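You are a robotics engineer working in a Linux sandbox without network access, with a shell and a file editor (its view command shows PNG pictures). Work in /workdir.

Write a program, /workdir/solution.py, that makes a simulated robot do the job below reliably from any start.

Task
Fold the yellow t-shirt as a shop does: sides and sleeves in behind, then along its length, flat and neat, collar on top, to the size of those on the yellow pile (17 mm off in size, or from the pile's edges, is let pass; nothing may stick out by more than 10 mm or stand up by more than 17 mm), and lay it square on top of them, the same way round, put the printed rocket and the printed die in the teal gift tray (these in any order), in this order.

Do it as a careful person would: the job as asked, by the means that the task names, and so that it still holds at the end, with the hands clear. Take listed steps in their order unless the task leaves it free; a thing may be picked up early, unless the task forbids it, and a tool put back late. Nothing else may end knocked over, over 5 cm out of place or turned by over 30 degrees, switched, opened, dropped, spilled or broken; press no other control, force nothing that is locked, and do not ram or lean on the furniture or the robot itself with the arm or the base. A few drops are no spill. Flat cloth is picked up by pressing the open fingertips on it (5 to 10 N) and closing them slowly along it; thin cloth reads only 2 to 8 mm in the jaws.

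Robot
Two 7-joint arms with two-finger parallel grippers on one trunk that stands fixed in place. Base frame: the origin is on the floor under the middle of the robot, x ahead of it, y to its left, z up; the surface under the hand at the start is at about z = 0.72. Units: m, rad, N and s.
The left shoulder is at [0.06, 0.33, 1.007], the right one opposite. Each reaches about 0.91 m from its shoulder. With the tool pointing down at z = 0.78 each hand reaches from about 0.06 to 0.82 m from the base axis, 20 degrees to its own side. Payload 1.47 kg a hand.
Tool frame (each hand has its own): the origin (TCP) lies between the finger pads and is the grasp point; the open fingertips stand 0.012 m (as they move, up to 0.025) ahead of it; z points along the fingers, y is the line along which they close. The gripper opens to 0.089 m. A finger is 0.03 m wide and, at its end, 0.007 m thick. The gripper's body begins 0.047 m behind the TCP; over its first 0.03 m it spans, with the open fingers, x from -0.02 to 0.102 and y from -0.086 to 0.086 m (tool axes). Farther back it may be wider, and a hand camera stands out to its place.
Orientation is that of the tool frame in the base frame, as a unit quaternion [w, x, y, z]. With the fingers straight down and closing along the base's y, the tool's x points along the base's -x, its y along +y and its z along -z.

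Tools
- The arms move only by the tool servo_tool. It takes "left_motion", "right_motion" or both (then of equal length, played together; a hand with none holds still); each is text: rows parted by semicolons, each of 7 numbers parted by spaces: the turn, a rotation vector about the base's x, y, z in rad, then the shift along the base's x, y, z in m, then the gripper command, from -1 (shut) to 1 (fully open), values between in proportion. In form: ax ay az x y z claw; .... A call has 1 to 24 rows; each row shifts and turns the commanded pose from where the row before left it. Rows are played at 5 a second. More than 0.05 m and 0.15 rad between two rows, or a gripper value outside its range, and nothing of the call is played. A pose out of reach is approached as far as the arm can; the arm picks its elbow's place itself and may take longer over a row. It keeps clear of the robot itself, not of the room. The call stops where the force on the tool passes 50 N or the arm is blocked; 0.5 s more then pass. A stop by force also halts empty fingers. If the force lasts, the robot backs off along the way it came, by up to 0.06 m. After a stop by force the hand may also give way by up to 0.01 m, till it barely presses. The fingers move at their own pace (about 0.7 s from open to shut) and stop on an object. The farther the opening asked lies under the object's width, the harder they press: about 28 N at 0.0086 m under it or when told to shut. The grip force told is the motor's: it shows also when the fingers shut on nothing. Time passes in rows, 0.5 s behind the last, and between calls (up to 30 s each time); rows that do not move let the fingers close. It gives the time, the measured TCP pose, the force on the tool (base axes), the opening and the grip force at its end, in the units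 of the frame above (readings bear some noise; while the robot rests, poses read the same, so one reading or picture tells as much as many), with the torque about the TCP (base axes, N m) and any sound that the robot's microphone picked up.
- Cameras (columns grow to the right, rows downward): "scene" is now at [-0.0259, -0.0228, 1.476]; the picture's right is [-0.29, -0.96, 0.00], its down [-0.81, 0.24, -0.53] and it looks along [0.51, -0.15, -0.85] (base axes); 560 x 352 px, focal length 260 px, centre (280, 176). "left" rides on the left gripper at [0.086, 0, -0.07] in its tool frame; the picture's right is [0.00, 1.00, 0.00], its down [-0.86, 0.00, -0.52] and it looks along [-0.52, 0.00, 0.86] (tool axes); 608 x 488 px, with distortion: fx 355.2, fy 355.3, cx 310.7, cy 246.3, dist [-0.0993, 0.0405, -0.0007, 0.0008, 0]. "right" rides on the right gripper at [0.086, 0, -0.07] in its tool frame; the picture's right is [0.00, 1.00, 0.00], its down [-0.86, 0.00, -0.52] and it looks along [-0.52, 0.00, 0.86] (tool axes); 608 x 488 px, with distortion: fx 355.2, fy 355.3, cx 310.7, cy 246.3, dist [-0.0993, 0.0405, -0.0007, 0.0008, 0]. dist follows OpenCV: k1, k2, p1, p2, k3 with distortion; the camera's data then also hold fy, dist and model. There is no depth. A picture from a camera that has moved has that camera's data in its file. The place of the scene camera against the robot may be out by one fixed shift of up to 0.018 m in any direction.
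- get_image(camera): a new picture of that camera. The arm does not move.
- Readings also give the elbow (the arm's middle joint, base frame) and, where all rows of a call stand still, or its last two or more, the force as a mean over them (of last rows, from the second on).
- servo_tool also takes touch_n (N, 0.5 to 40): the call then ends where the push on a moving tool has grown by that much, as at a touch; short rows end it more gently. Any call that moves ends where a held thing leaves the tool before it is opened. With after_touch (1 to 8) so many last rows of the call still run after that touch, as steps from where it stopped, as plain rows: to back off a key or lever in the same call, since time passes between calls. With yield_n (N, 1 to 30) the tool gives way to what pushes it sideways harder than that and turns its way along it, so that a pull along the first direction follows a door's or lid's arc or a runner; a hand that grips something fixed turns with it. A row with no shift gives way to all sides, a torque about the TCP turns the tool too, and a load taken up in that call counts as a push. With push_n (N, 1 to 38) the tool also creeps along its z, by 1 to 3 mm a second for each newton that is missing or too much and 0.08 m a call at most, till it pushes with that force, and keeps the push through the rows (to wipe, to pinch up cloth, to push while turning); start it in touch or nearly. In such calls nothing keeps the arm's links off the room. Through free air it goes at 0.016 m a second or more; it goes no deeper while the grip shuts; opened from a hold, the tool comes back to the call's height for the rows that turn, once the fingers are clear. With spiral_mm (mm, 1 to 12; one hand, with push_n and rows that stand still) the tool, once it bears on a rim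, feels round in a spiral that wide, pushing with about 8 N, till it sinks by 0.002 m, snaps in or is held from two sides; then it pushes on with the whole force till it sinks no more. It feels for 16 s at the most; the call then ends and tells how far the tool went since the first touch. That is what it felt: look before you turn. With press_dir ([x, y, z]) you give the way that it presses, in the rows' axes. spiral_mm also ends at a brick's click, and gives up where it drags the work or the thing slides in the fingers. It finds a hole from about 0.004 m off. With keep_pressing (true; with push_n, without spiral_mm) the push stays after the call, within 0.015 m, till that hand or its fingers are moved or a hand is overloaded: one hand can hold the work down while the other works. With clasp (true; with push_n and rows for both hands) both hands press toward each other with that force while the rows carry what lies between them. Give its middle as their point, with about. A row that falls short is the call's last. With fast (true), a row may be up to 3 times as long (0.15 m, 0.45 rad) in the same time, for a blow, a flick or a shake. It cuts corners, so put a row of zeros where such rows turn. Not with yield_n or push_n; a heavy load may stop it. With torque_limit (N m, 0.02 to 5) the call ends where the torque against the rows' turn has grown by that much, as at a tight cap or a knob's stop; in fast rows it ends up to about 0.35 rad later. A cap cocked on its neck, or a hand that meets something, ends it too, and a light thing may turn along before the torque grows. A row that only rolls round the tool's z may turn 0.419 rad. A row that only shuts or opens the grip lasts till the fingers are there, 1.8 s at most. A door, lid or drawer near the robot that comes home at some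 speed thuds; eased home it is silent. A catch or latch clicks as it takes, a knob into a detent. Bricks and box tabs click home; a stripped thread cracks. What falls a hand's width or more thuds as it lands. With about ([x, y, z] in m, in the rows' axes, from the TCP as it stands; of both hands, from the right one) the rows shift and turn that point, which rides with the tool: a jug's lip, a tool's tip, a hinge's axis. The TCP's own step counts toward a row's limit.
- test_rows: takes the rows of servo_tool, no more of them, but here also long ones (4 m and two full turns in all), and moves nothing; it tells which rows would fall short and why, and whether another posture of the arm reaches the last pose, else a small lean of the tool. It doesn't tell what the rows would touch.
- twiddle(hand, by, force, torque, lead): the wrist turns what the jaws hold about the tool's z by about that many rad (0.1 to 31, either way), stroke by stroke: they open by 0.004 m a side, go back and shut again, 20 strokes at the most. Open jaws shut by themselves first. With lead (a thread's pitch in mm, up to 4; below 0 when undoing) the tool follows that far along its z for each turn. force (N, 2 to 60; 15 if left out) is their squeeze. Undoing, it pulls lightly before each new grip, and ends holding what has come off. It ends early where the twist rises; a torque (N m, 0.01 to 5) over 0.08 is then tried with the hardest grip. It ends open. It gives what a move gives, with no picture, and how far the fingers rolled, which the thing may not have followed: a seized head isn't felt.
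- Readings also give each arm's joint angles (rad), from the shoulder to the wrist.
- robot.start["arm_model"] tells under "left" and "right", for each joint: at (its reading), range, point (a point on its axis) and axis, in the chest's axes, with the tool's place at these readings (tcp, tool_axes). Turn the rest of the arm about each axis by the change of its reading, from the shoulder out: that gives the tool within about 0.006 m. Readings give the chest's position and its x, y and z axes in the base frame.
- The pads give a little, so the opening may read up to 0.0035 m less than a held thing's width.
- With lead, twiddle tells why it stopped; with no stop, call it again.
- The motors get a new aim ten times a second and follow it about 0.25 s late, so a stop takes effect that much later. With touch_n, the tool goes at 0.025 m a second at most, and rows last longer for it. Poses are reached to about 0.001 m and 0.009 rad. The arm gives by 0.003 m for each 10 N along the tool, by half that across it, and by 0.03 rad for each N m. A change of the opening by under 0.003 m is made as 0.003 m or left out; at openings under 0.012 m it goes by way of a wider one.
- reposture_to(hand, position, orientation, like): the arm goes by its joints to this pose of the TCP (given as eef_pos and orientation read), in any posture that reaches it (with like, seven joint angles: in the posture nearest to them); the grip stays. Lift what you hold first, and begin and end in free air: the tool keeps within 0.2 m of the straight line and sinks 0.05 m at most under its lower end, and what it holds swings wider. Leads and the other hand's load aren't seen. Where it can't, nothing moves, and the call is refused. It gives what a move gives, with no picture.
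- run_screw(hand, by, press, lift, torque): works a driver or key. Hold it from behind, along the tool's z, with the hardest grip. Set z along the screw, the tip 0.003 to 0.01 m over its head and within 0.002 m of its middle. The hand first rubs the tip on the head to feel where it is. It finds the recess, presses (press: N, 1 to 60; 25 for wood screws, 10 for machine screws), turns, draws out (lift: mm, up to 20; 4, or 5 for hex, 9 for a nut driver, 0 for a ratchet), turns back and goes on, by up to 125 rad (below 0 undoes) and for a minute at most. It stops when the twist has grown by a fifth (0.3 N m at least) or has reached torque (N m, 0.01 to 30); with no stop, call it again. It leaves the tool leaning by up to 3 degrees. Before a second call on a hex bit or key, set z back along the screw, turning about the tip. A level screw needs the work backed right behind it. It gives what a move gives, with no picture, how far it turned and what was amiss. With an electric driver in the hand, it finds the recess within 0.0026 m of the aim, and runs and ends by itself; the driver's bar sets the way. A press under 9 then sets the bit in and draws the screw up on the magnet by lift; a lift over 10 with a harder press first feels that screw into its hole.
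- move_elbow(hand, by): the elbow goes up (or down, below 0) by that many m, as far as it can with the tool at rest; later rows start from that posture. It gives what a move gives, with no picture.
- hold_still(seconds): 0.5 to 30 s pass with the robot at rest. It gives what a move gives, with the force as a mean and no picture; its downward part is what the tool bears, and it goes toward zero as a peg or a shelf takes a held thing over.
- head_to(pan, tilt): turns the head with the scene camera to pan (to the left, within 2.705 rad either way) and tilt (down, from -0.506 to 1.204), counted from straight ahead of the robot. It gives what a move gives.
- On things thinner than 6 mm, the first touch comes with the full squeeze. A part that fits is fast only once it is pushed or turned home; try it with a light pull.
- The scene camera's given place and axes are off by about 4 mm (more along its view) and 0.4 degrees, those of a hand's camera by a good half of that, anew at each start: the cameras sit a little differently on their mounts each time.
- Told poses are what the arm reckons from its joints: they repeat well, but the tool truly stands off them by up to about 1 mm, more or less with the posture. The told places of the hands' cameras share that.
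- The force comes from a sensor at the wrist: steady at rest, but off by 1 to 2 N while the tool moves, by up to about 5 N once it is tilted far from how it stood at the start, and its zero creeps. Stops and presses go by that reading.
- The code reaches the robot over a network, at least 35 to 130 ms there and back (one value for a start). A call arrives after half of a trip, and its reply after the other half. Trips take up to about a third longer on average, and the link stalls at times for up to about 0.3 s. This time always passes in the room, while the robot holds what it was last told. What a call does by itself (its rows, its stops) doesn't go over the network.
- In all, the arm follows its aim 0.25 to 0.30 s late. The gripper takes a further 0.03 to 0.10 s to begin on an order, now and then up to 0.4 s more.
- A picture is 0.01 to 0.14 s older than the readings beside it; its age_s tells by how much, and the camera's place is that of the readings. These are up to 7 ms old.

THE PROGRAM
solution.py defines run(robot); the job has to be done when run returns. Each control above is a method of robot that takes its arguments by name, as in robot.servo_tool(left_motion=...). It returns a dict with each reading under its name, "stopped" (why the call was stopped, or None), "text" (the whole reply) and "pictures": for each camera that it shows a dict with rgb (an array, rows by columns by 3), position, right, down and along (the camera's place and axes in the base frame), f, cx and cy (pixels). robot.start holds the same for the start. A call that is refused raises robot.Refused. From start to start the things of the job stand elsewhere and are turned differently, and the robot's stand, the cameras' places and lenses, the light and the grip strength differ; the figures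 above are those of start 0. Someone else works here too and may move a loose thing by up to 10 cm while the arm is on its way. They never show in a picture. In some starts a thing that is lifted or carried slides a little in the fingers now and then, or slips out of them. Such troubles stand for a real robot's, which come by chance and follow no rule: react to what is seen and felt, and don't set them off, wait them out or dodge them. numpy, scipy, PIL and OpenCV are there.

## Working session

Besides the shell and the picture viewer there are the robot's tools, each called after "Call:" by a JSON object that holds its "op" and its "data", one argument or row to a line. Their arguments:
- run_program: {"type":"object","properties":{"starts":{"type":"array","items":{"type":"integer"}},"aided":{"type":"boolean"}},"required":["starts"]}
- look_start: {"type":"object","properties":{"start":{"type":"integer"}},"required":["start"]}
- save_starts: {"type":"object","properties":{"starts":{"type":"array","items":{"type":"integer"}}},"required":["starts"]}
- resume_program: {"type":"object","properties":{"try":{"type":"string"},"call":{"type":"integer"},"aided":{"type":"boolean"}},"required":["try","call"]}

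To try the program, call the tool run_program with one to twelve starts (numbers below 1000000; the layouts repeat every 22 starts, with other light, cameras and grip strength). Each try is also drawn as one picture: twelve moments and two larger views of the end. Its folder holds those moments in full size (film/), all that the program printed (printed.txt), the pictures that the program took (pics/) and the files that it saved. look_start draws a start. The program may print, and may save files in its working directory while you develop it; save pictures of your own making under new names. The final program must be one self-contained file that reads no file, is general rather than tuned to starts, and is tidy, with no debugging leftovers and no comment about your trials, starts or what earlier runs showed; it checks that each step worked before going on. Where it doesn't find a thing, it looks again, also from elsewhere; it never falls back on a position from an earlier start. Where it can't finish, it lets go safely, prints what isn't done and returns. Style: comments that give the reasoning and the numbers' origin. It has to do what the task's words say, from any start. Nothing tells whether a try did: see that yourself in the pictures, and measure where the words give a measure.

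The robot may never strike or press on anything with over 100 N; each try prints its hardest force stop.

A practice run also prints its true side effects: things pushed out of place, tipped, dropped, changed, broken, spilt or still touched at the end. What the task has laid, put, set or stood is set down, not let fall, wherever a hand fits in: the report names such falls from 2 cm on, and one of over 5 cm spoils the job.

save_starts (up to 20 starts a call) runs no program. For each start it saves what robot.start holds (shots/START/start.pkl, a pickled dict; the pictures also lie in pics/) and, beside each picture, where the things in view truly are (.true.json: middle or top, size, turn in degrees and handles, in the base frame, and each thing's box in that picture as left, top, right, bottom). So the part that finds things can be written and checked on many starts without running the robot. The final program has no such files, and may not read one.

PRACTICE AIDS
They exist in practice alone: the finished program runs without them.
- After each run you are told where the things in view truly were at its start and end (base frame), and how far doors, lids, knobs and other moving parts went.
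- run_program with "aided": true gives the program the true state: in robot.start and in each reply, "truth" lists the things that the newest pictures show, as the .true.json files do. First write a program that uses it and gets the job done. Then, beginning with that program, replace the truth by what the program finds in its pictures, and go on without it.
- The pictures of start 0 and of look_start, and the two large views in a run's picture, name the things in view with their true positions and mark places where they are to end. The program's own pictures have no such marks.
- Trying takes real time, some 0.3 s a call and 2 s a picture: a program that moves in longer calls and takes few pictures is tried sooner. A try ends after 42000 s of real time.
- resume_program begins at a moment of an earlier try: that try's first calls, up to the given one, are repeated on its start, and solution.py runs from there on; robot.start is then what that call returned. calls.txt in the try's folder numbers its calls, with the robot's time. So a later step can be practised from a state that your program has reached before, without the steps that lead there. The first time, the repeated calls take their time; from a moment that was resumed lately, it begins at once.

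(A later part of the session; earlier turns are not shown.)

View /workdir/tmp/a.png

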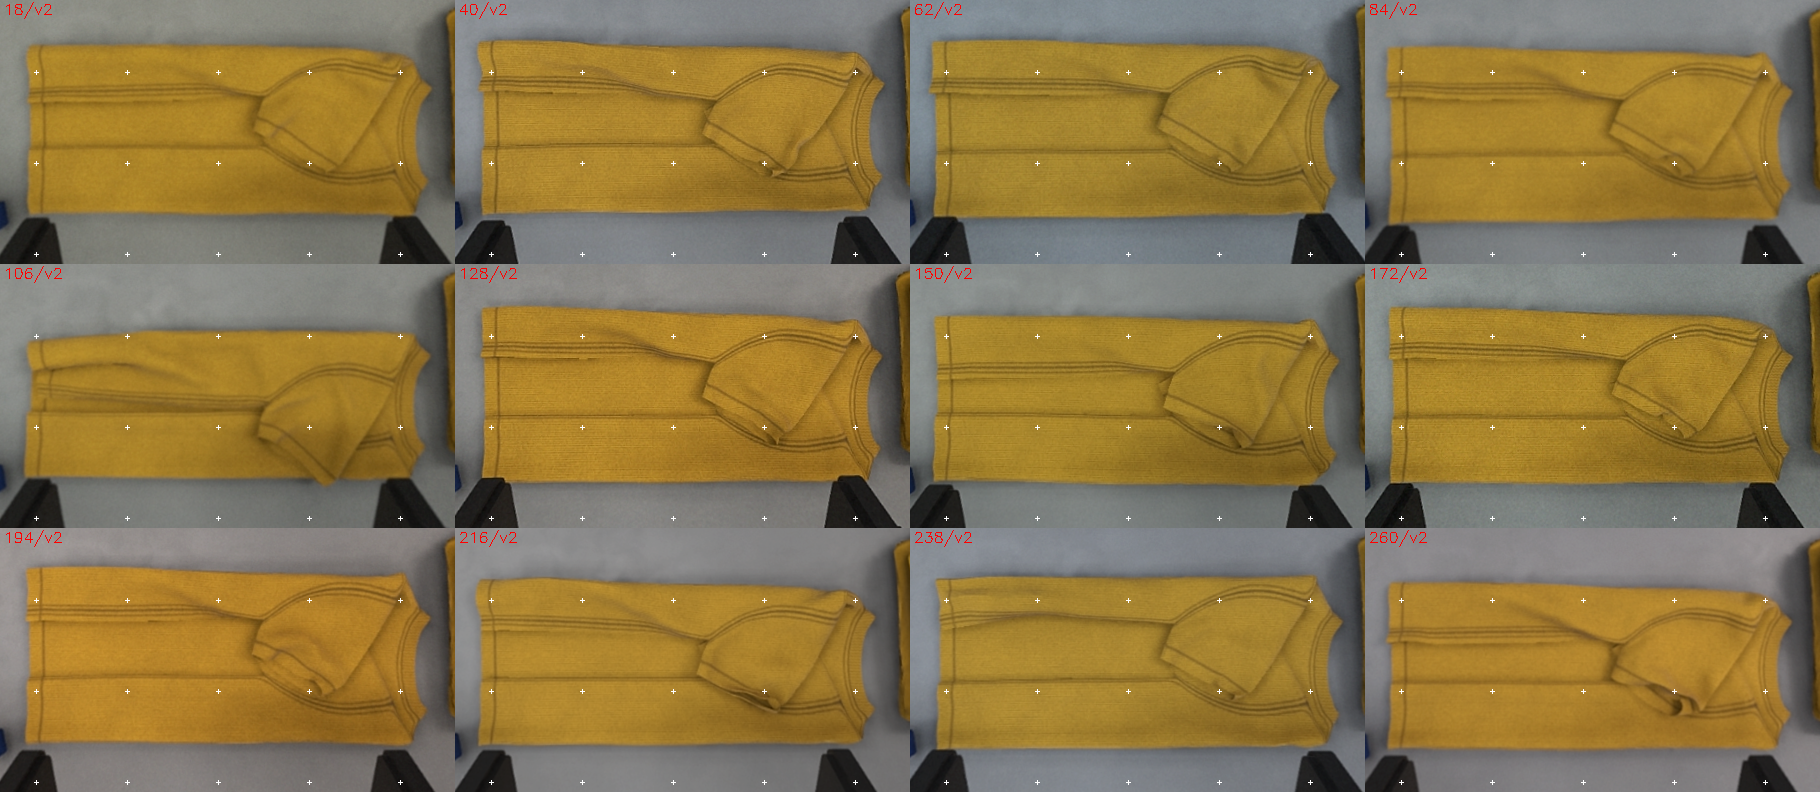

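```bash
cd /workdir; ls; ls runs | tail -30; ls runs/007_start62
```

```text
__pycache__
lib0.py
lib1.py
pics
runs
shots
solution.py
start0
tmp
vis1.py
005_start0
005_start1
005_start15
005_start17
005_start2
005_start4
006_start106
006_start128
006_start150
006_start172
006_start18
006_start194
006_start216
006_start238
006_start260
006_start40
006_start62
006_start84
007_start106
007_start128
007_start150
007_start172
007_start18
007_start194
007_start216
007_start238
007_start260
007_start40
007_start62
007_start84
calls.txt
film
film.png
l11.json
l11.png
l4.json
l4.png
l5.json
l5.png
l7.json
l7.png
l9.json
l9.png
log.txt
pics
printed.txt
r12.json
r12.png
r4.json
r4.png
r5.json
r5.png
r6.json
r6.png
r7.json
r7.png
r8.json
r8.png
s10.json
s10.png
s11.json
s11.png
s7.json
s7.png
s9.json
s9.png
solution.py
v1.json
v1.png
v2.json
v2.png
v3.json
v3.png
v4.json
v4.png
v4b.json
v4b.png
```

```bash
cd /workdir; cat lib1.py vis1.py tmp/main.py; cat tmp/tv.py tmp/cat.py
```

```text
import numpy as np, cv2, time, os, json
from scipy.spatial.transform import Rotation as Rot
np.set_printoptions(precision=3,suppress=True,linewidth=150)
PI=np.pi
DOWN=Rot.from_quat([0,1,0,0]); TIP=0.024; ZT=0.72; OPEN=0.089
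HANDS=('left','right')
SH={'left':np.array([0.06,0.33]),'right':np.array([0.06,-0.33])}
START=int(os.getcwd().split('start')[-1].split('_')[0]) if 'start' in os.getcwd() else 0
def A(*v): return np.array(v,float)
def unit(a): return A(np.cos(a),np.sin(a))
def azim(v): return float(np.arctan2(v[1],v[0]))
def wrap(a): return (a+PI)%(2*PI)-PI
# pose: x y h(tip above table) yaw leanx leany gap
def pose(xy,h,yaw,lean=(0,0),gap=0.0): return A(xy[0],xy[1],h,yaw,lean[0],lean[1],gap)
def rot_of(q): return Rot.from_rotvec([q[5],-q[4],0])*Rot.from_rotvec([0,0,q[3]])*DOWN
def tcp_of(q): return A(q[0],q[1],q[2]+ZT)-TIP*rot_of(q).apply([0,0,1])
def yaw_for(h,xy,camaz):
    """unwrapped yaw that puts the camera toward azimuth camaz"""
    az=azim(np.asarray(xy)[:2]-SH[h]); mid=az+(PI-0.45)*(1 if h=='left' else -1)
    return mid+wrap(camaz-PI-mid)
def up(q,dh=0,gap=None,dxy=(0,0),h=None,lean=None,yaw=None):
    q=q.copy(); q[2]+=dh; q[:2]+=dxy
    if h is not None: q[2]=h
    if gap is not None: q[6]=gap
    if lean is not None: q[4:6]=lean
    if yaw is not None: q[3]=yaw
    return q
class Bot:
    def __init__(s,robot):
        s.r=robot; s.last=robot.start; s.q={}; s.t0=time.time(); s.log=open('log.txt','w')
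        for h in HANDS:
            o=s.last[h+'_opening']; s.q[h]=A(0,0,0,0,0,0,OPEN if o>0.08 else (0 if o<0.012 else o)); s.sync(h)
    def meas(s,h):
        w,x,y,z=s.last[h+'_orientation']; R=Rot.from_quat([x,y,z,w]); zz=R.apply([0,0,1])
        p=np.array(s.last[h+'_eef_pos'])+TIP*zz
        n=np.hypot(zz[0],zz[1]); lean=zz[:2]/max(n,1e-9)*np.arctan2(n,-zz[2])
        yaw=(Rot.from_rotvec([lean[1],-lean[0],0]).inv()*R*DOWN.inv()).as_rotvec()[2]
        return A(p[0],p[1],p[2]-ZT,s.q[h][3]+wrap(yaw-s.q[h][3]),*lean,s.q[h][6])
    def sync(s,h,press=False):
        s.q[h]=s.meas(h)
        if press: s.q[h][2]-=0.0005*max(0,s.last[h+'_contact_force'][2])
    def say(s,*a): print(*a,file=s.log,flush=True)
    def rep(s,tag=''):
        L=s.last
        s.say(tag,'t=%.1f real=%.0f'%(L['t'],time.time()-s.t0),L['stopped'] or '',*[f"\n    {h[0]} q={s.meas(h)[:6]} err={(s.meas(h)-s.q[h])[:3]*1000} F={L[h+'_contact_force']} o={L[h+'_opening']} g={L[h+'_grasp_force']} j7={L[h+'_joint angles'][6]}" for h in HANDS])
    def go(s,step=0.045,n=1,kw={},tag=None,**tg):
        tg={h:(v if isinstance(v,list) else [v]) for h,v in tg.items()}
        cur={h:s.q[h] for h in tg}; ways={h:[] for h in tg}
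        K=len(next(iter(tg.values())))
        for k in range(K):
            st=step[k] if isinstance(step,list) else step
            m=n[k] if isinstance(n,list) else n
            for h in tg:
                d=tg[h][k]-cur[h]
                m=max(m,int(np.ceil(np.linalg.norm(tcp_of(tg[h][k])-tcp_of(cur[h]))/st-1e-6)),int(np.ceil(np.linalg.norm(d[3:6])/0.135)))
            for h in tg:
                ways[h]+=[cur[h]+(tg[h][k]-cur[h])*i/m for i in range(1,m+1)]; cur[h]=tg[h][k]
        N=len(next(iter(ways.values())))
        for i in range(0,N,24):
            rows={}
            for h in tg:
                w=[s.q[h]]+ways[h][i:i+24]
                rows[h+'_motion']='; '.join(' '.join('%.5f'%v for v in [*(rot_of(b)*rot_of(a).inv()).as_rotvec(),*(tcp_of(b)-tcp_of(a)),np.clip(b[6]/OPEN*2-1,-1,1)]) for a,b in zip(w,w[1:]))
                s.q[h]=w[-1]
            s.last=s.r.servo_tool(**rows,**kw)
            extra=[l for l in s.last['text'].split('\n') if not l.startswith(('t:','left_','right_','chest','head pan','left joints','right joints','truth'))]
            if extra: s.say('TEXT',extra)
            off=max(np.linalg.norm((s.meas(h)-s.q[h])[:3]) for h in tg)
            if s.last['stopped'] or 'push_n' in kw or off>0.012:
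                bad=s.last['stopped'] and 'touch_n' not in kw or (off>0.012 and not kw)
                if bad: s.rep('SHORT '+str(tag))
                for h in tg: s.sync(h,True)
                if bad: raise RuntimeError('fell short '+str(tag))
                if s.last['stopped']: break
        if tag: s.rep(tag)
        return s.last
    def pic(s,c,name=None):
        r=s.r.get_image(camera=c); p=r['pictures'][c]
        if 'truth' in r:
            s.truth={t['name']:t for t in r['truth']}
            t=s.truth.get('yellow t-shirt')
            if t and name: s.say('TRUTH',name,{k:t.get(k) for k in('own_corners','neck','top_z','lies_open')})
        if name:
            cv2.imwrite(f'{name}.png',p['rgb'][:,:,::-1]); json.dump({k:(np.asarray(v).tolist()) for k,v in p.items() if k!='rgb'},open(name+'.json','w'))
        return p
    def trim(s,*hands):
        """the commanded pose is set to what is measured (free air)"""
        for h in hands: s.sync(h)
def view(h,xy,height,camaz,tilt):
    """pose whose camera is over xy"""
    q=pose(xy,0,yaw_for(h,xy,camaz),tilt*unit(camaz),OPEN)
    c=rot_of(q).apply([0.086,0,-0.07-TIP]); q[:3]=A(xy[0],xy[1],height)-c
    return q
def nearaz(h,xy,a):
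    """of a and a+pi the one that faces away from the shoulder / toward the outer side"""
    az=azim(np.asarray(xy)-SH[h])+(-0.45 if h=='left' else 0.45)
    return a if np.cos(a-az)>0 else a+PI
def project(cam,P):
    d=np.asarray(P,float)-np.asarray(cam['position'])
    z=d@np.asarray(cam['along']); zz=np.maximum(z,1e-3)
    x=d@np.asarray(cam['right'])/zz; y=d@np.asarray(cam['down'])/zz
    if cam.get('dist') is not None:
        k1,k2,p1,p2,k3=cam['dist']; r2=np.minimum(x*x+y*y,2.0); k=1+k1*r2+k2*r2*r2+k3*r2**3
        x,y=x*k+2*p1*x*y+p2*(r2+2*x*x), y*k+p1*(r2+2*y*y)+2*p2*x*y
    return np.stack([cam['f']*x+cam['cx'], cam.get('fy',cam['f'])*y+cam['cy']],-1)
def unproject(cam,uv,z):
    uv=np.asarray(uv,float).reshape(-1,1,2)
    K=np.array([[cam['f'],0,cam['cx']],[0,cam.get('fy',cam['f']),cam['cy']],[0,0,1]])
    n=cv2.undistortPoints(uv,K,np.asarray(cam['dist'],float) if cam.get('dist') is not None else None)[:,0]
    d=n[:,:1]*np.asarray(cam['right'])+n[:,1:]*np.asarray(cam['down'])+np.asarray(cam['along'])
    o=np.asarray(cam['position']); return (o+d*((z-o[2])/d[:,2:]))[:,:2]
def yellow(rgb):
    f=cv2.GaussianBlur(rgb.astype(np.float32),(0,0),0.7)+4
    r,g,b=f[...,0],f[...,1],f[...,2]
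    return ((b<0.55*g)&(g>0.55*r)&(g<1.05*r)&(r>30)).astype(np.uint8)
def outline(cam,near,z=0.725):
    m=cv2.morphologyEx(yellow(cam['rgb']),cv2.MORPH_OPEN,np.ones((3,3),np.uint8))
    cs,_=cv2.findContours(m,cv2.RETR_EXTERNAL,cv2.CHAIN_APPROX_NONE)
    uv=project(cam,[near[0],near[1],z])
    c=max([c for c in cs if len(c)>60],key=lambda c:cv2.pointPolygonTest(c,(float(uv[0]),float(uv[1])),True))
    return unproject(cam,c[:,0],z)
def topview(cam,x0,x1,y0,y1,z,res):
    X,Y=np.meshgrid(np.arange(x1,x0,-res),np.arange(y1,y0,-res),indexing='ij')
    uv=project(cam,np.stack([X,Y,np.full_like(X,z)],-1)).astype(np.float32)
    return cv2.remap(cam['rgb'],uv[...,0],uv[...,1],cv2.INTER_CUBIC)
def edge_pinch(b,grips,rows=4,force=7,tag='pinch'):
    """grips: hand -> (edge point, inward dir, d, out, tilt, thick, yaw)"""
    a={};c={}
    for h,(e,n,d,out,tilt,th,yaw) in grips.items():
        g=(d+out)/np.cos(tilt); inner=e+n*d
        a[h]=pose(inner-n*(d+out)/2,max(th+0.003-g/2*np.sin(tilt),0.003+(g/2+0.007)*np.sin(tilt)),yaw,n*tilt,g)
    b.go(tag='over',**{h:up(q,0.06) for h,q in a.items()}); b.trim(*a)
    b.go(step=0.03,**a)
    b.go(kw=dict(push_n=force),n=2,**{h:up(b.q[h],-0.0005) for h in a})
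    b.rep('pressed')
    for h,(e,n,d,out,tilt,th,yaw) in grips.items():
        g=a[h][6]
        c[h]=[up(b.q[h],(g/2-0.002)*np.sin(tilt),gap=0,dxy=n*((d+out)/2-0.002)),up(b.q[h],(g/2-0.002)*np.sin(tilt),gap=0,dxy=n*((d+out)/2-0.001))]
    b.go(kw=dict(push_n=force),n=[rows,2],tag=tag,**c)
def arc(q0,end,hend,top,lean1,yaw1=None,N=8):
    out=[]
    for a in np.linspace(0,PI,N+1)[1:]:
        f=(1-np.cos(a))/2
        q=q0.copy(); q[:2]=q0[:2]+(end-q0[:2])*f; q[2]=q0[2]+(hend-q0[2])*f+top*np.sin(a)**0.8 if a<3.14 else hend
        q[4:6]=q0[4:6]+(lean1-q0[4:6])*f
        if yaw1 is not None: q[3]=q0[3]+(yaw1-q0[3])*f
        out.append(q)
    return out
def run(robot):
    k=START//22%12
    V=[dict(d=0.018,t2=0.0,op3='i',op4='A'),
       dict(d=0.025,t2=0.0,op3='i',op4='B'),
       dict(d=0.018,t2=0.12,op3='ii',op4='A'),
       dict(d=0.025,t2=0.12,op3='ii',op4='B'),
       dict(d=0.018,t2=0.0,cuff=1,op3='i',op4='A',top3=0.13),
       dict(d=0.025,t2=0.12,cuff=1,op3='ii',op4='A',top3=0.13),
       dict(d=0.014,t2=0.12,cuff=1,op3='i',op4='A',t4=0.15),
       dict(d=0.022,t2=0.25,op3='ii',op4='A',t4=0.15),
       dict(d=0.022,t2=0.12,rel2=0.4,op3='i',op4='A',d4=0.045,top3=0.04),
       dict(d=0.022,t2=0.0,rel2=0.4,cuff=1,op3='ii',op4='B',top3=0.04),
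       dict(d=0.03,t2=0.12,op3='i',op4='A',d4=0.022,t4=0.5),
       dict(d=0.014,t2=0.0,op3='ii',op4='A',d4=0.045)][k]
    p=dict(cuff=0,rel2=0.0,top3=0.075,d4=0.032,t4=0.35); p.update(V)
    b=Bot(robot); b.say(p)
    try: job(b,robot,p)
    except RuntimeError as e: print(e)
def job(b,robot,p):
    sh=[t for t in robot.start['truth'] if t['name']=='yellow t-shirt'][0]
    c=np.array(sh['own_corners'])[:,:2]; hem=(c[0]+c[1])/2; v=np.array(sh['neck'][:2])-hem; v/=np.linalg.norm(v)
    u=A(-v[1],v[0]); X=A(1,0); Y=A(0,1)
    O,P='left','right'
    W=0.091
    po=hem+W*u+0.018*v; pp=hem+W*u+0.398*v
    qo=pose(po,0.007,yaw_for(O,po,azim(v)),gap=0.04); qp=pose(pp,0.007,yaw_for(P,pp,azim(v)),gap=0.04)
    b.go(left=up(qo,h=0.2,dxy=(0.05,0.15)),right=up(qp,h=0.2,dxy=(-0.08,-0.12)))
    b.go(left=up(qo,h=0.06),right=up(qp,h=0.06),tag='hover'); b.trim(O,P)
    b.go(left=qo,right=qp,step=0.03)
    b.go(kw=dict(push_n=7),n=2,**{h:up(b.q[h],-0.0005) for h in HANDS});b.rep('pressed')
    b.go(kw=dict(push_n=7),n=[4,2],tag='pinch',**{h:[up(b.q[h],gap=0,dxy=-0.018*u),up(b.q[h],gap=0,dxy=-0.019*u)] for h in HANDS})
    def pair(mid,ang,h,lean,gap=0):
        d=unit(ang)*0.19; a=ang-azim(v)
        return (pose(mid-d,h,qo[3]+a,lean,gap),pose(mid+d,h,qp[3]+a,lean,gap))
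    mid=(po+pp)/2-0.019*u
    xf=0.355; ym=0.012-0.208
    def go2(ws,**k): return b.go(left=[w[0] for w in ws],right=[w[1] for w in ws],**k)
    go2([pair(mid,azim(v),0.05,(0,0)),pair(mid+A(0.05,-0.06),-0.6,0.35,(0.25,-0.1)),pair(A(xf+0.385,ym),-PI/2,0.335,(0.7,0))],tag='turned')
    go2([pair(A(xf+0.03,ym),-PI/2,0.03,(0,0)),pair(A(xf,ym),-PI/2,0.013,(0,0)),pair(A(xf,ym),-PI/2,0.016,(0,0),0.025),pair(A(xf-0.04,ym),-PI/2,0.045,(0,0),0.025)],step=[0.045,0.03,0.02,0.02],n=[1,2,3,2],tag='laid')
    def look(name,xy,height=0.42,tilt=0.35):
        b.go(**{P:up(b.q[P],h=max(0.12,b.q[P][2]))})
        b.go(left=pose((0.40,0.2),0.2,PI/2,(0,0),OPEN),right=view(P,xy,height,0,tilt),tag='look'); b.trim(O,P)
        return b.pic(P,name)
    b.go(left=up(b.q[O],0.08))
    C=outline(look('v1',(0.52,-0.2)),(0.45,-0.2))
    f1=np.median([C[abs(C[:,1]-y)<0.004,0].min() for y in (-0.1,-0.15,-0.2,-0.25)])
    hc=C[np.argmax(C@A(1,1))]; hc[0]=C[abs(C[:,1]-(hc[1]-0.018))<0.004,0].max()
    sl=C[np.argmax(C[:,0])]
    xm=f1+0.183+0.003
    b.say('f1',f1,'hc',hc,'sl',sl)
    d=p['d']
    g={O:(hc-0.016*Y,-X,d,0.012,p['t2'],0.004,yaw_for(O,hc,-PI/2))}
    if p['cuff']:
        n=-unit(0.56); e=sl+unit(0.56+PI/2)*0.018-n*0.001
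        g[P]=(e,n,d,0.012,p['t2'],0.004,yaw_for(P,sl,PI/2+0.56))
    else: g[P]=(sl+0.006*Y,-X,d+0.004,0.010,p['t2'],0.004,yaw_for(P,sl,PI/2))
    edge_pinch(b,g,tag='pinch2')
    b.pic(O,'l4');b.pic(P,'r4')
    ws={}
    for h in HANDS:
        q=b.q[h]; r=q[0]-xm
        ws[h]=arc(q,A(xm-r+0.006,q[1]),0.016 if h==O else 0.022,0.55*r,X*p['rel2'],q[3]-(1.12 if h==P and p['cuff'] else 0))
    b.go(tag='fold2',**ws)
    b.pic(O,'l5');b.pic(P,'r5')
    b.go(n=[3,2],step=0.02,tag='rel2',**{h:[up(b.q[h],0.002,gap=0.025),up(b.q[h],0.02,gap=0.025,dxy=(-0.035,0))] for h in HANDS})
    b.go(left=up(b.q[O],0.08))
    C=outline(look('v2',(0.5,-0.2)),(0.42,-0.2))
    S=C[(C[:,1]<-0.05)&(C[:,1]>-0.35)]; xc=(S[:,0].min()+S[:,0].max())/2
    M=C[abs(C[:,0]-xc)<0.012]; yh=M[:,1].max(); yn=M[:,1].min()
    b.say('strip',S[:,0].min(),S[:,0].max(),'hem',yh,'neck',yn)
    if p['op3']=='i':
        e=A(xc,yn); n=Y; th=0.004; land=yh+0.002
    else: e=A(xc,yh); n=-Y; th=0.007; land=yn+0.002
    d=0.022
    edge_pinch(b,{P:(e,n,d,0.012,0.12,th,yaw_for(P,e,0))},tag='pinch3')
    b.pic(P,'r6')
    end=A(xc,land)-n*(d+0.004)
    w=arc(b.q[P],end,0.028,p['top3'],-n*0.3,N=10)
    b.go(right=w[:6],step=0.04); b.pic('scene','s7'); b.pic(O,'l7')
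    b.go(right=w[6:],step=0.04,tag='fold3'); b.pic(P,'r7')
    b.go(n=[3,2],step=0.02,tag='rel3',right=[up(b.q[P],0.002,gap=0.025),up(b.q[P],0.02,gap=0.025,dxy=n*0.035)])
    cy=(land+(yh+yn)/2)/2
    C=outline(look('v3',(0.52,cy),0.33),(xc,cy),0.735)
    pile=[t for t in b.r.get_image(camera=P)['truth'] if 'folded' in t['name']]
    pc=A(0.472,-0.544); pd=unit(0.052)
    C=C[C[:,1]>-0.45]
    S=C[abs(C[:,1]-cy)<0.06]; xc=(S[:,0].min()+S[:,0].max())/2
    M=C[abs(C[:,0]-xc)<0.012]
    f=-n if p['op4']=='A' else n
    e=M[np.argmax(M@f)]; e[0]=xc
    b.say('package',S[:,0].min(),S[:,0].max(),M[:,1].min(),M[:,1].max())
    faceup=p['op3']=='i'
    # the way that the hand travels as it lays the shirt down
    way=-pd if p['op4']=='A' else pd
    f1=way if faceup else -way
    turn=wrap(azim(f1)-azim(f))
    yaw0=yaw_for(P,e,0)
    if not -5.0<yaw0+turn<-0.3: yaw0=yaw0+PI if yaw0+turn<-5 else yaw0-PI
    d4=p['d4']
    edge_pinch(b,{P:(e,-f,d4,0.012,p['t4'] if p['op4']=='A' else 0.2,0.014 if p['op4']=='A' else 0.009,yaw0)},rows=5,tag='pinch4')
    b.pic(P,'r8')
    q=b.q[P]
    b.go(right=[up(q,0.04),up(q,h=0.26,dxy=-f*0.12,lean=(0,0))],step=0.035,tag='hang')
    b.go(left=pose((0.45,0.12),0.13,yaw_for(O,(0.45,0.12),PI/2),(0,-0.55),OPEN)); b.pic(O,'l9'); b.pic('scene','s9')
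    tail=pc-way*0.112; L=0.225-0.6*d4
    b.go(right=pose(tail-way*0.0,0.042+L+0.015,yaw0+turn),step=0.035,tag='above')
    b.pic('scene','s10')
    b.go(right=[pose(tail+way*0.03,0.042+L-0.02,yaw0+turn,-way*0.1),pose(tail+way*L*0.62,0.042+L*0.5,yaw0+turn,-way*0.4)],step=0.03); b.pic('scene','s11'); b.pic(O,'l11')
    b.go(right=pose(tail+way*L,0.042+0.02,yaw0+turn,-way*0.7),step=0.03,tag='down'); b.pic(P,'r12')
    q=b.q[P]
    b.go(right=[up(q,0.004,gap=0.035),up(q,0.012,gap=0.035,dxy=way*0.05)],n=[3,3],tag='rel4')
    look('v4',(0.56,-0.54),0.33)
    b.go(right=pose((0.47,-0.38),0.06,yaw_for(P,(0.47,-0.38),PI/2),(0,-0.45),OPEN)); b.pic(P,'v4b')
# tv.py out cols x0 x1 y0 y1 z res files(no ext)
import sys,json,numpy as np,cv2
exec(open('/workdir/vis1.py').read())
def load(p):
    c=json.load(open(p+'.json')); c['rgb']=cv2.imread(p+'.png')[:,:,::-1].copy(); return c
if __name__=='__main__':
    out=sys.argv[1];cols=int(sys.argv[2]);x0,x1,y0,y1,z,res=map(float,sys.argv[3:9])
    ims=[]
    for f in sys.argv[9:]:
        try: im=topview(load(f),x0,x1,y0,y1,z,res)[:,:,::-1].copy()
        except Exception as e: im=np.zeros((len(np.arange(x1,x0,-res)),len(np.arange(y1,y0,-res)),3),np.uint8)
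        im=np.clip(im*(135/max(40,np.percentile(im[...,1],80))),0,255).astype(np.uint8)
        for x in np.arange(np.ceil(x0*10)/10,x1,0.1):
            for y in np.arange(np.ceil(y0*10)/10,y1,0.1): cv2.drawMarker(im,(int((y1-y)/res),int((x1-x)/res)),(255,255,255),0,5)
        cv2.putText(im,f.split('start')[-1],(3,14),0,0.5,(0,0,255),1); ims.append(im)
    while len(ims)%cols: ims.append(np.zeros_like(ims[0]))
    cv2.imwrite(out,np.vstack([np.hstack(ims[i:i+cols]) for i in range(0,len(ims),cols)]))
import sys,cv2,numpy as np
# usage: cat.py out cols scale files...
out=sys.argv[1];cols=int(sys.argv[2]);sc=float(sys.argv[3])
ims=[]
for f in sys.argv[4:]:
    im=cv2.imread(f); im=cv2.resize(im,None,fx=sc,fy=sc,interpolation=cv2.INTER_AREA if sc<1 else cv2.INTER_CUBIC)
    cv2.putText(im,f.split('/')[-1][:-4],(3,14),0,0.5,(0,0,255),1); ims.append(im)
H=max(i.shape[0] for i in ims);W=max(i.shape[1] for i in ims)
ims=[np.pad(i,((0,H-i.shape[0]),(0,W-i.shape[1]),(0,0))) for i in ims]
while len(ims)%cols: ims.append(np.zeros((H,W,3),np.uint8))
cv2.imwrite(out,np.vstack([np.hstack(ims[i:i+cols]) for i in range(0,len(ims),cols)]))
```

```bash
cd /workdir; python3 tmp/tv.py tmp/a.png 3 0.30 0.62 -0.48 -0.12 0.735 0.0009 runs/007_start{62,84,128,172,216,260}/v3; python3 tmp/tv.py tmp/b.png 3 0.30 0.66 -0.72 -0.36 0.77 0.0009 runs/007_start{62,84,128,172,216,260}/v4
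```

```text
(no output)
```

View /workdir/tmp/a.png

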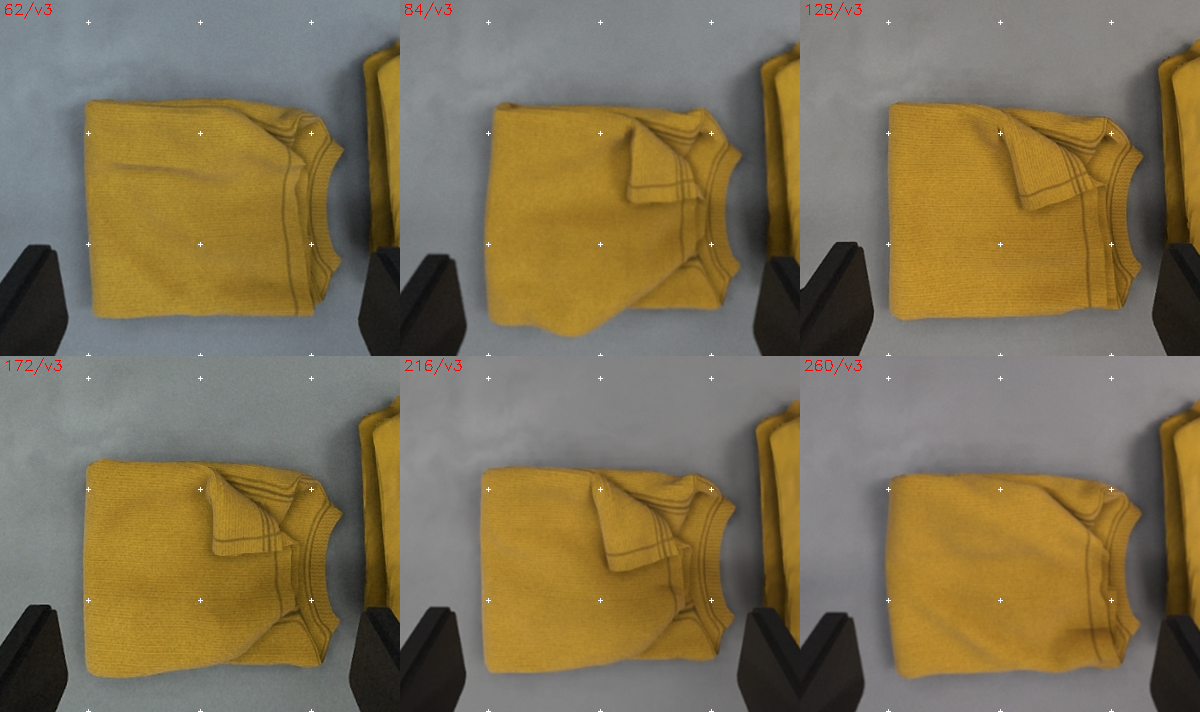

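View /workdir/tmp/b.png

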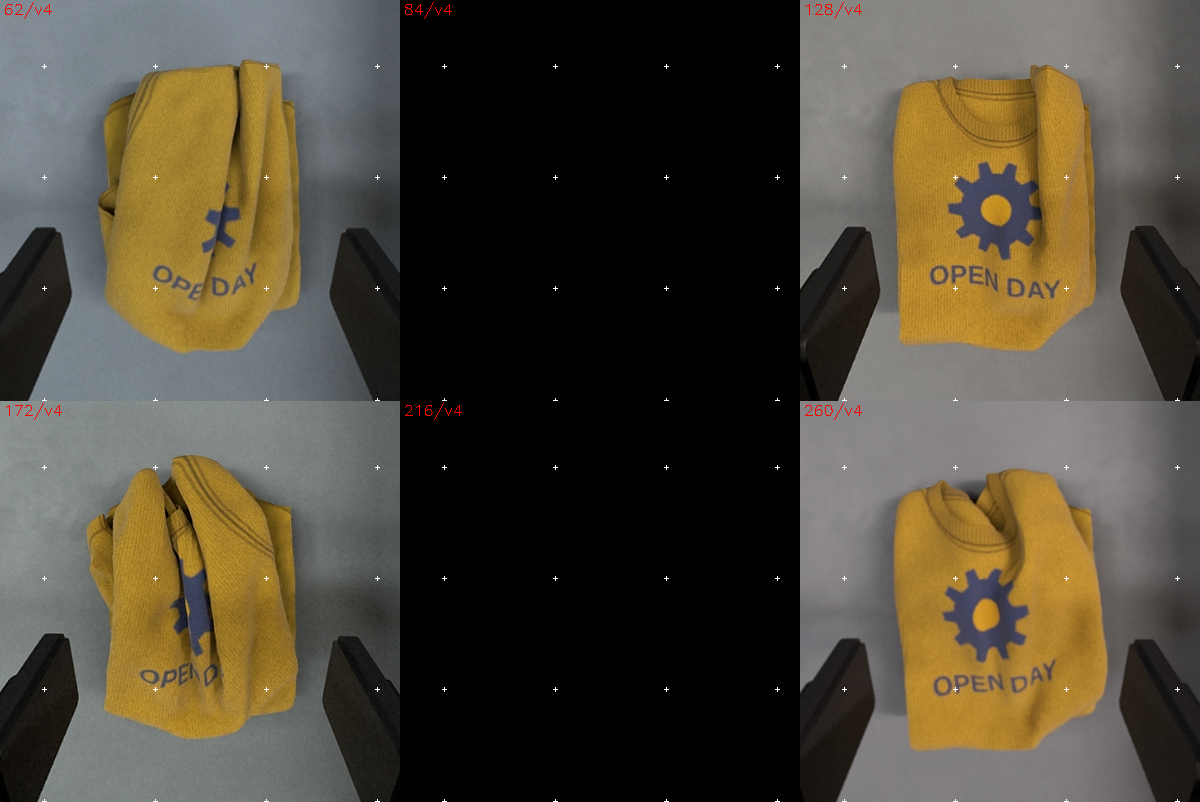

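```bash
cd /workdir; python3 tmp/cat.py tmp/a.png 4 0.55 runs/007_start{62,128,172,260,84,216}/l9.png runs/007_start{62,128,172,260,84,216}/l11.png; python3 tmp/cat.py tmp/b.png 4 0.55 runs/007_start{62,128,172,260,84,216}/r8.png runs/007_start{62,128,172,260,84,216}/r12.png
```

```text
(no output)
```

View /workdir/tmp/a.png

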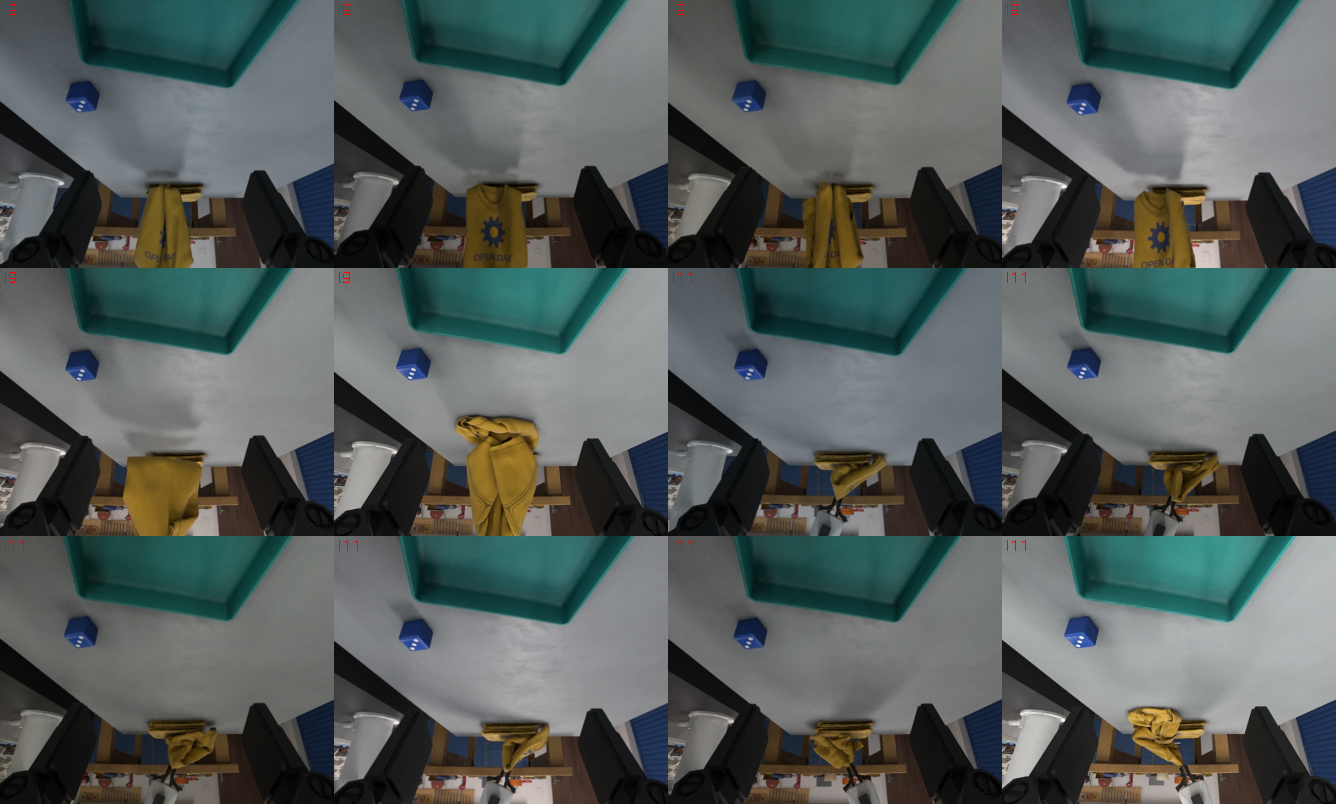

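View /workdir/tmp/b.png

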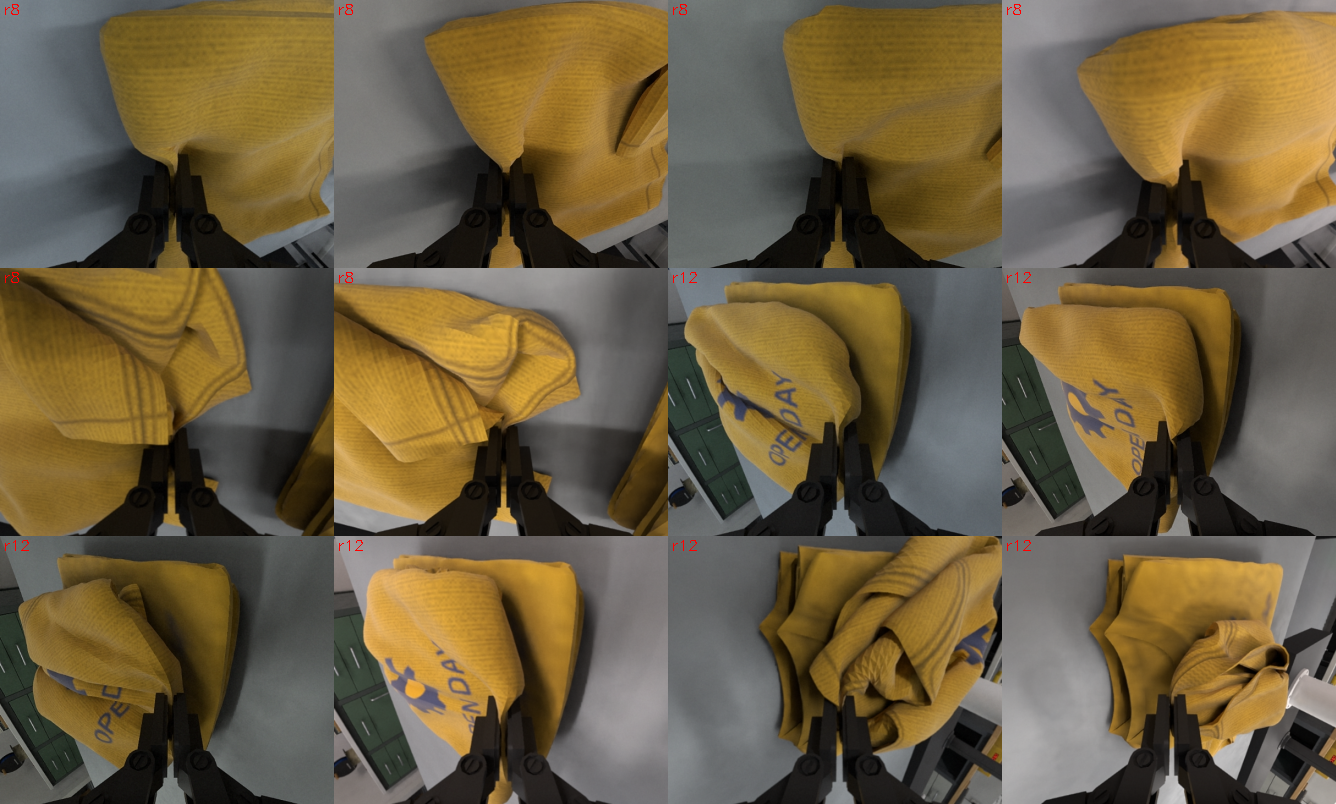

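```bash
cd /workdir; python3 tmp/cat.py tmp/a.png 3 0.85 runs/007_start128/s{9,10,11}.png runs/007_start62/s{9,10,11}.png runs/007_start260/s{9,10,11}.png; python3 tmp/cat.py tmp/b.png 2 0.9 runs/007_start{62,128,172,260}/v4b.png; grep -A2 -E "^(pinch4|hang|above|down|rel4|pinch3|fold3)" runs/007_start128/log.txt | grep -v "^    l" | cut -c1-200; grep TRUTH runs/007_start128/log.txt | tail -3
```

```text
pinch3 t=49.4 real=1118  
    r q=[ 0.437 -0.012  0.002 -3.138  0.008 -0.108] err=[0.  0.  3.1] F=[-0.5, 2.0, 6.2] o=0.0023 g=11.4 j7=0.705
--
fold3 t=54.8 real=1315  
    r q=[ 0.435 -0.39   0.027 -3.142 -0.008  0.293] err=[-1.608 -2.645 -1.276] F=[-0.3, 0.8, 0.2] o=0.0021 g=10.5 j7=-0.88
--
pinch4 t=65.1 real=1504  
    r q=[ 0.432 -0.237  0.008 -3.136  0.001 -0.342] err=[0.   0.   2.35] F=[-0.3, 0.8, 4.7] o=0.0044 g=28.0 j7=0.815
--
hang t=67.7 real=1596  
    r q=[ 0.431 -0.357  0.26  -3.136 -0.002 -0.   ] err=[-1.173 -0.356  0.4  ] F=[-0.1, 0.3, -0.3] o=0.004 g=27.8 j7=0.035
--
above t=76.2 real=1822  
    r q=[ 0.584 -0.538  0.263 -4.656 -0.     0.003] err=[-0.251  0.146  0.6  ] F=[-0.4, 0.2, -0.1] o=0.0036 g=28.0 j7=1.028
--
down t=80.2 real=2029  
    r q=[ 0.378 -0.548  0.061 -4.657  0.695  0.042] err=[-0.469  0.714 -1.019] F=[0.0, 0.6, 0.5] o=0.0036 g=28.0 j7=-0.367
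--
rel4 t=82.0 real=2104  
    r q=[ 0.328 -0.551  0.073 -4.655  0.699  0.042] err=[-0.354  0.694 -0.551] F=[-0.1, 0.8, 0.3] o=0.0349 g=0.1 j7=-0.38
TRUTH r12 {'own_corners': [[0.518, -0.516, 0.765], [0.502, -0.55, 0.763], [0.506, -0.502, 0.781], [0.526, -0.585, 0.773]], 'neck': [0.589, -0.545, 0.761], 'top_z': 0.812, 'lies_open': 0.26}
TRUTH v4 {'own_corners': [[0.518, -0.516, 0.765], [0.502, -0.55, 0.763], [0.507, -0.502, 0.781], [0.527, -0.585, 0.772]], 'neck': [0.589, -0.545, 0.761], 'top_z': 0.813, 'lies_open': 0.27}
TRUTH v4b {'own_corners': [[0.518, -0.516, 0.765], [0.502, -0.55, 0.763], [0.507, -0.502, 0.781], [0.527, -0.585, 0.772]], 'neck': [0.589, -0.545, 0.761], 'top_z': 0.813, 'lies_open': 0.27}
```

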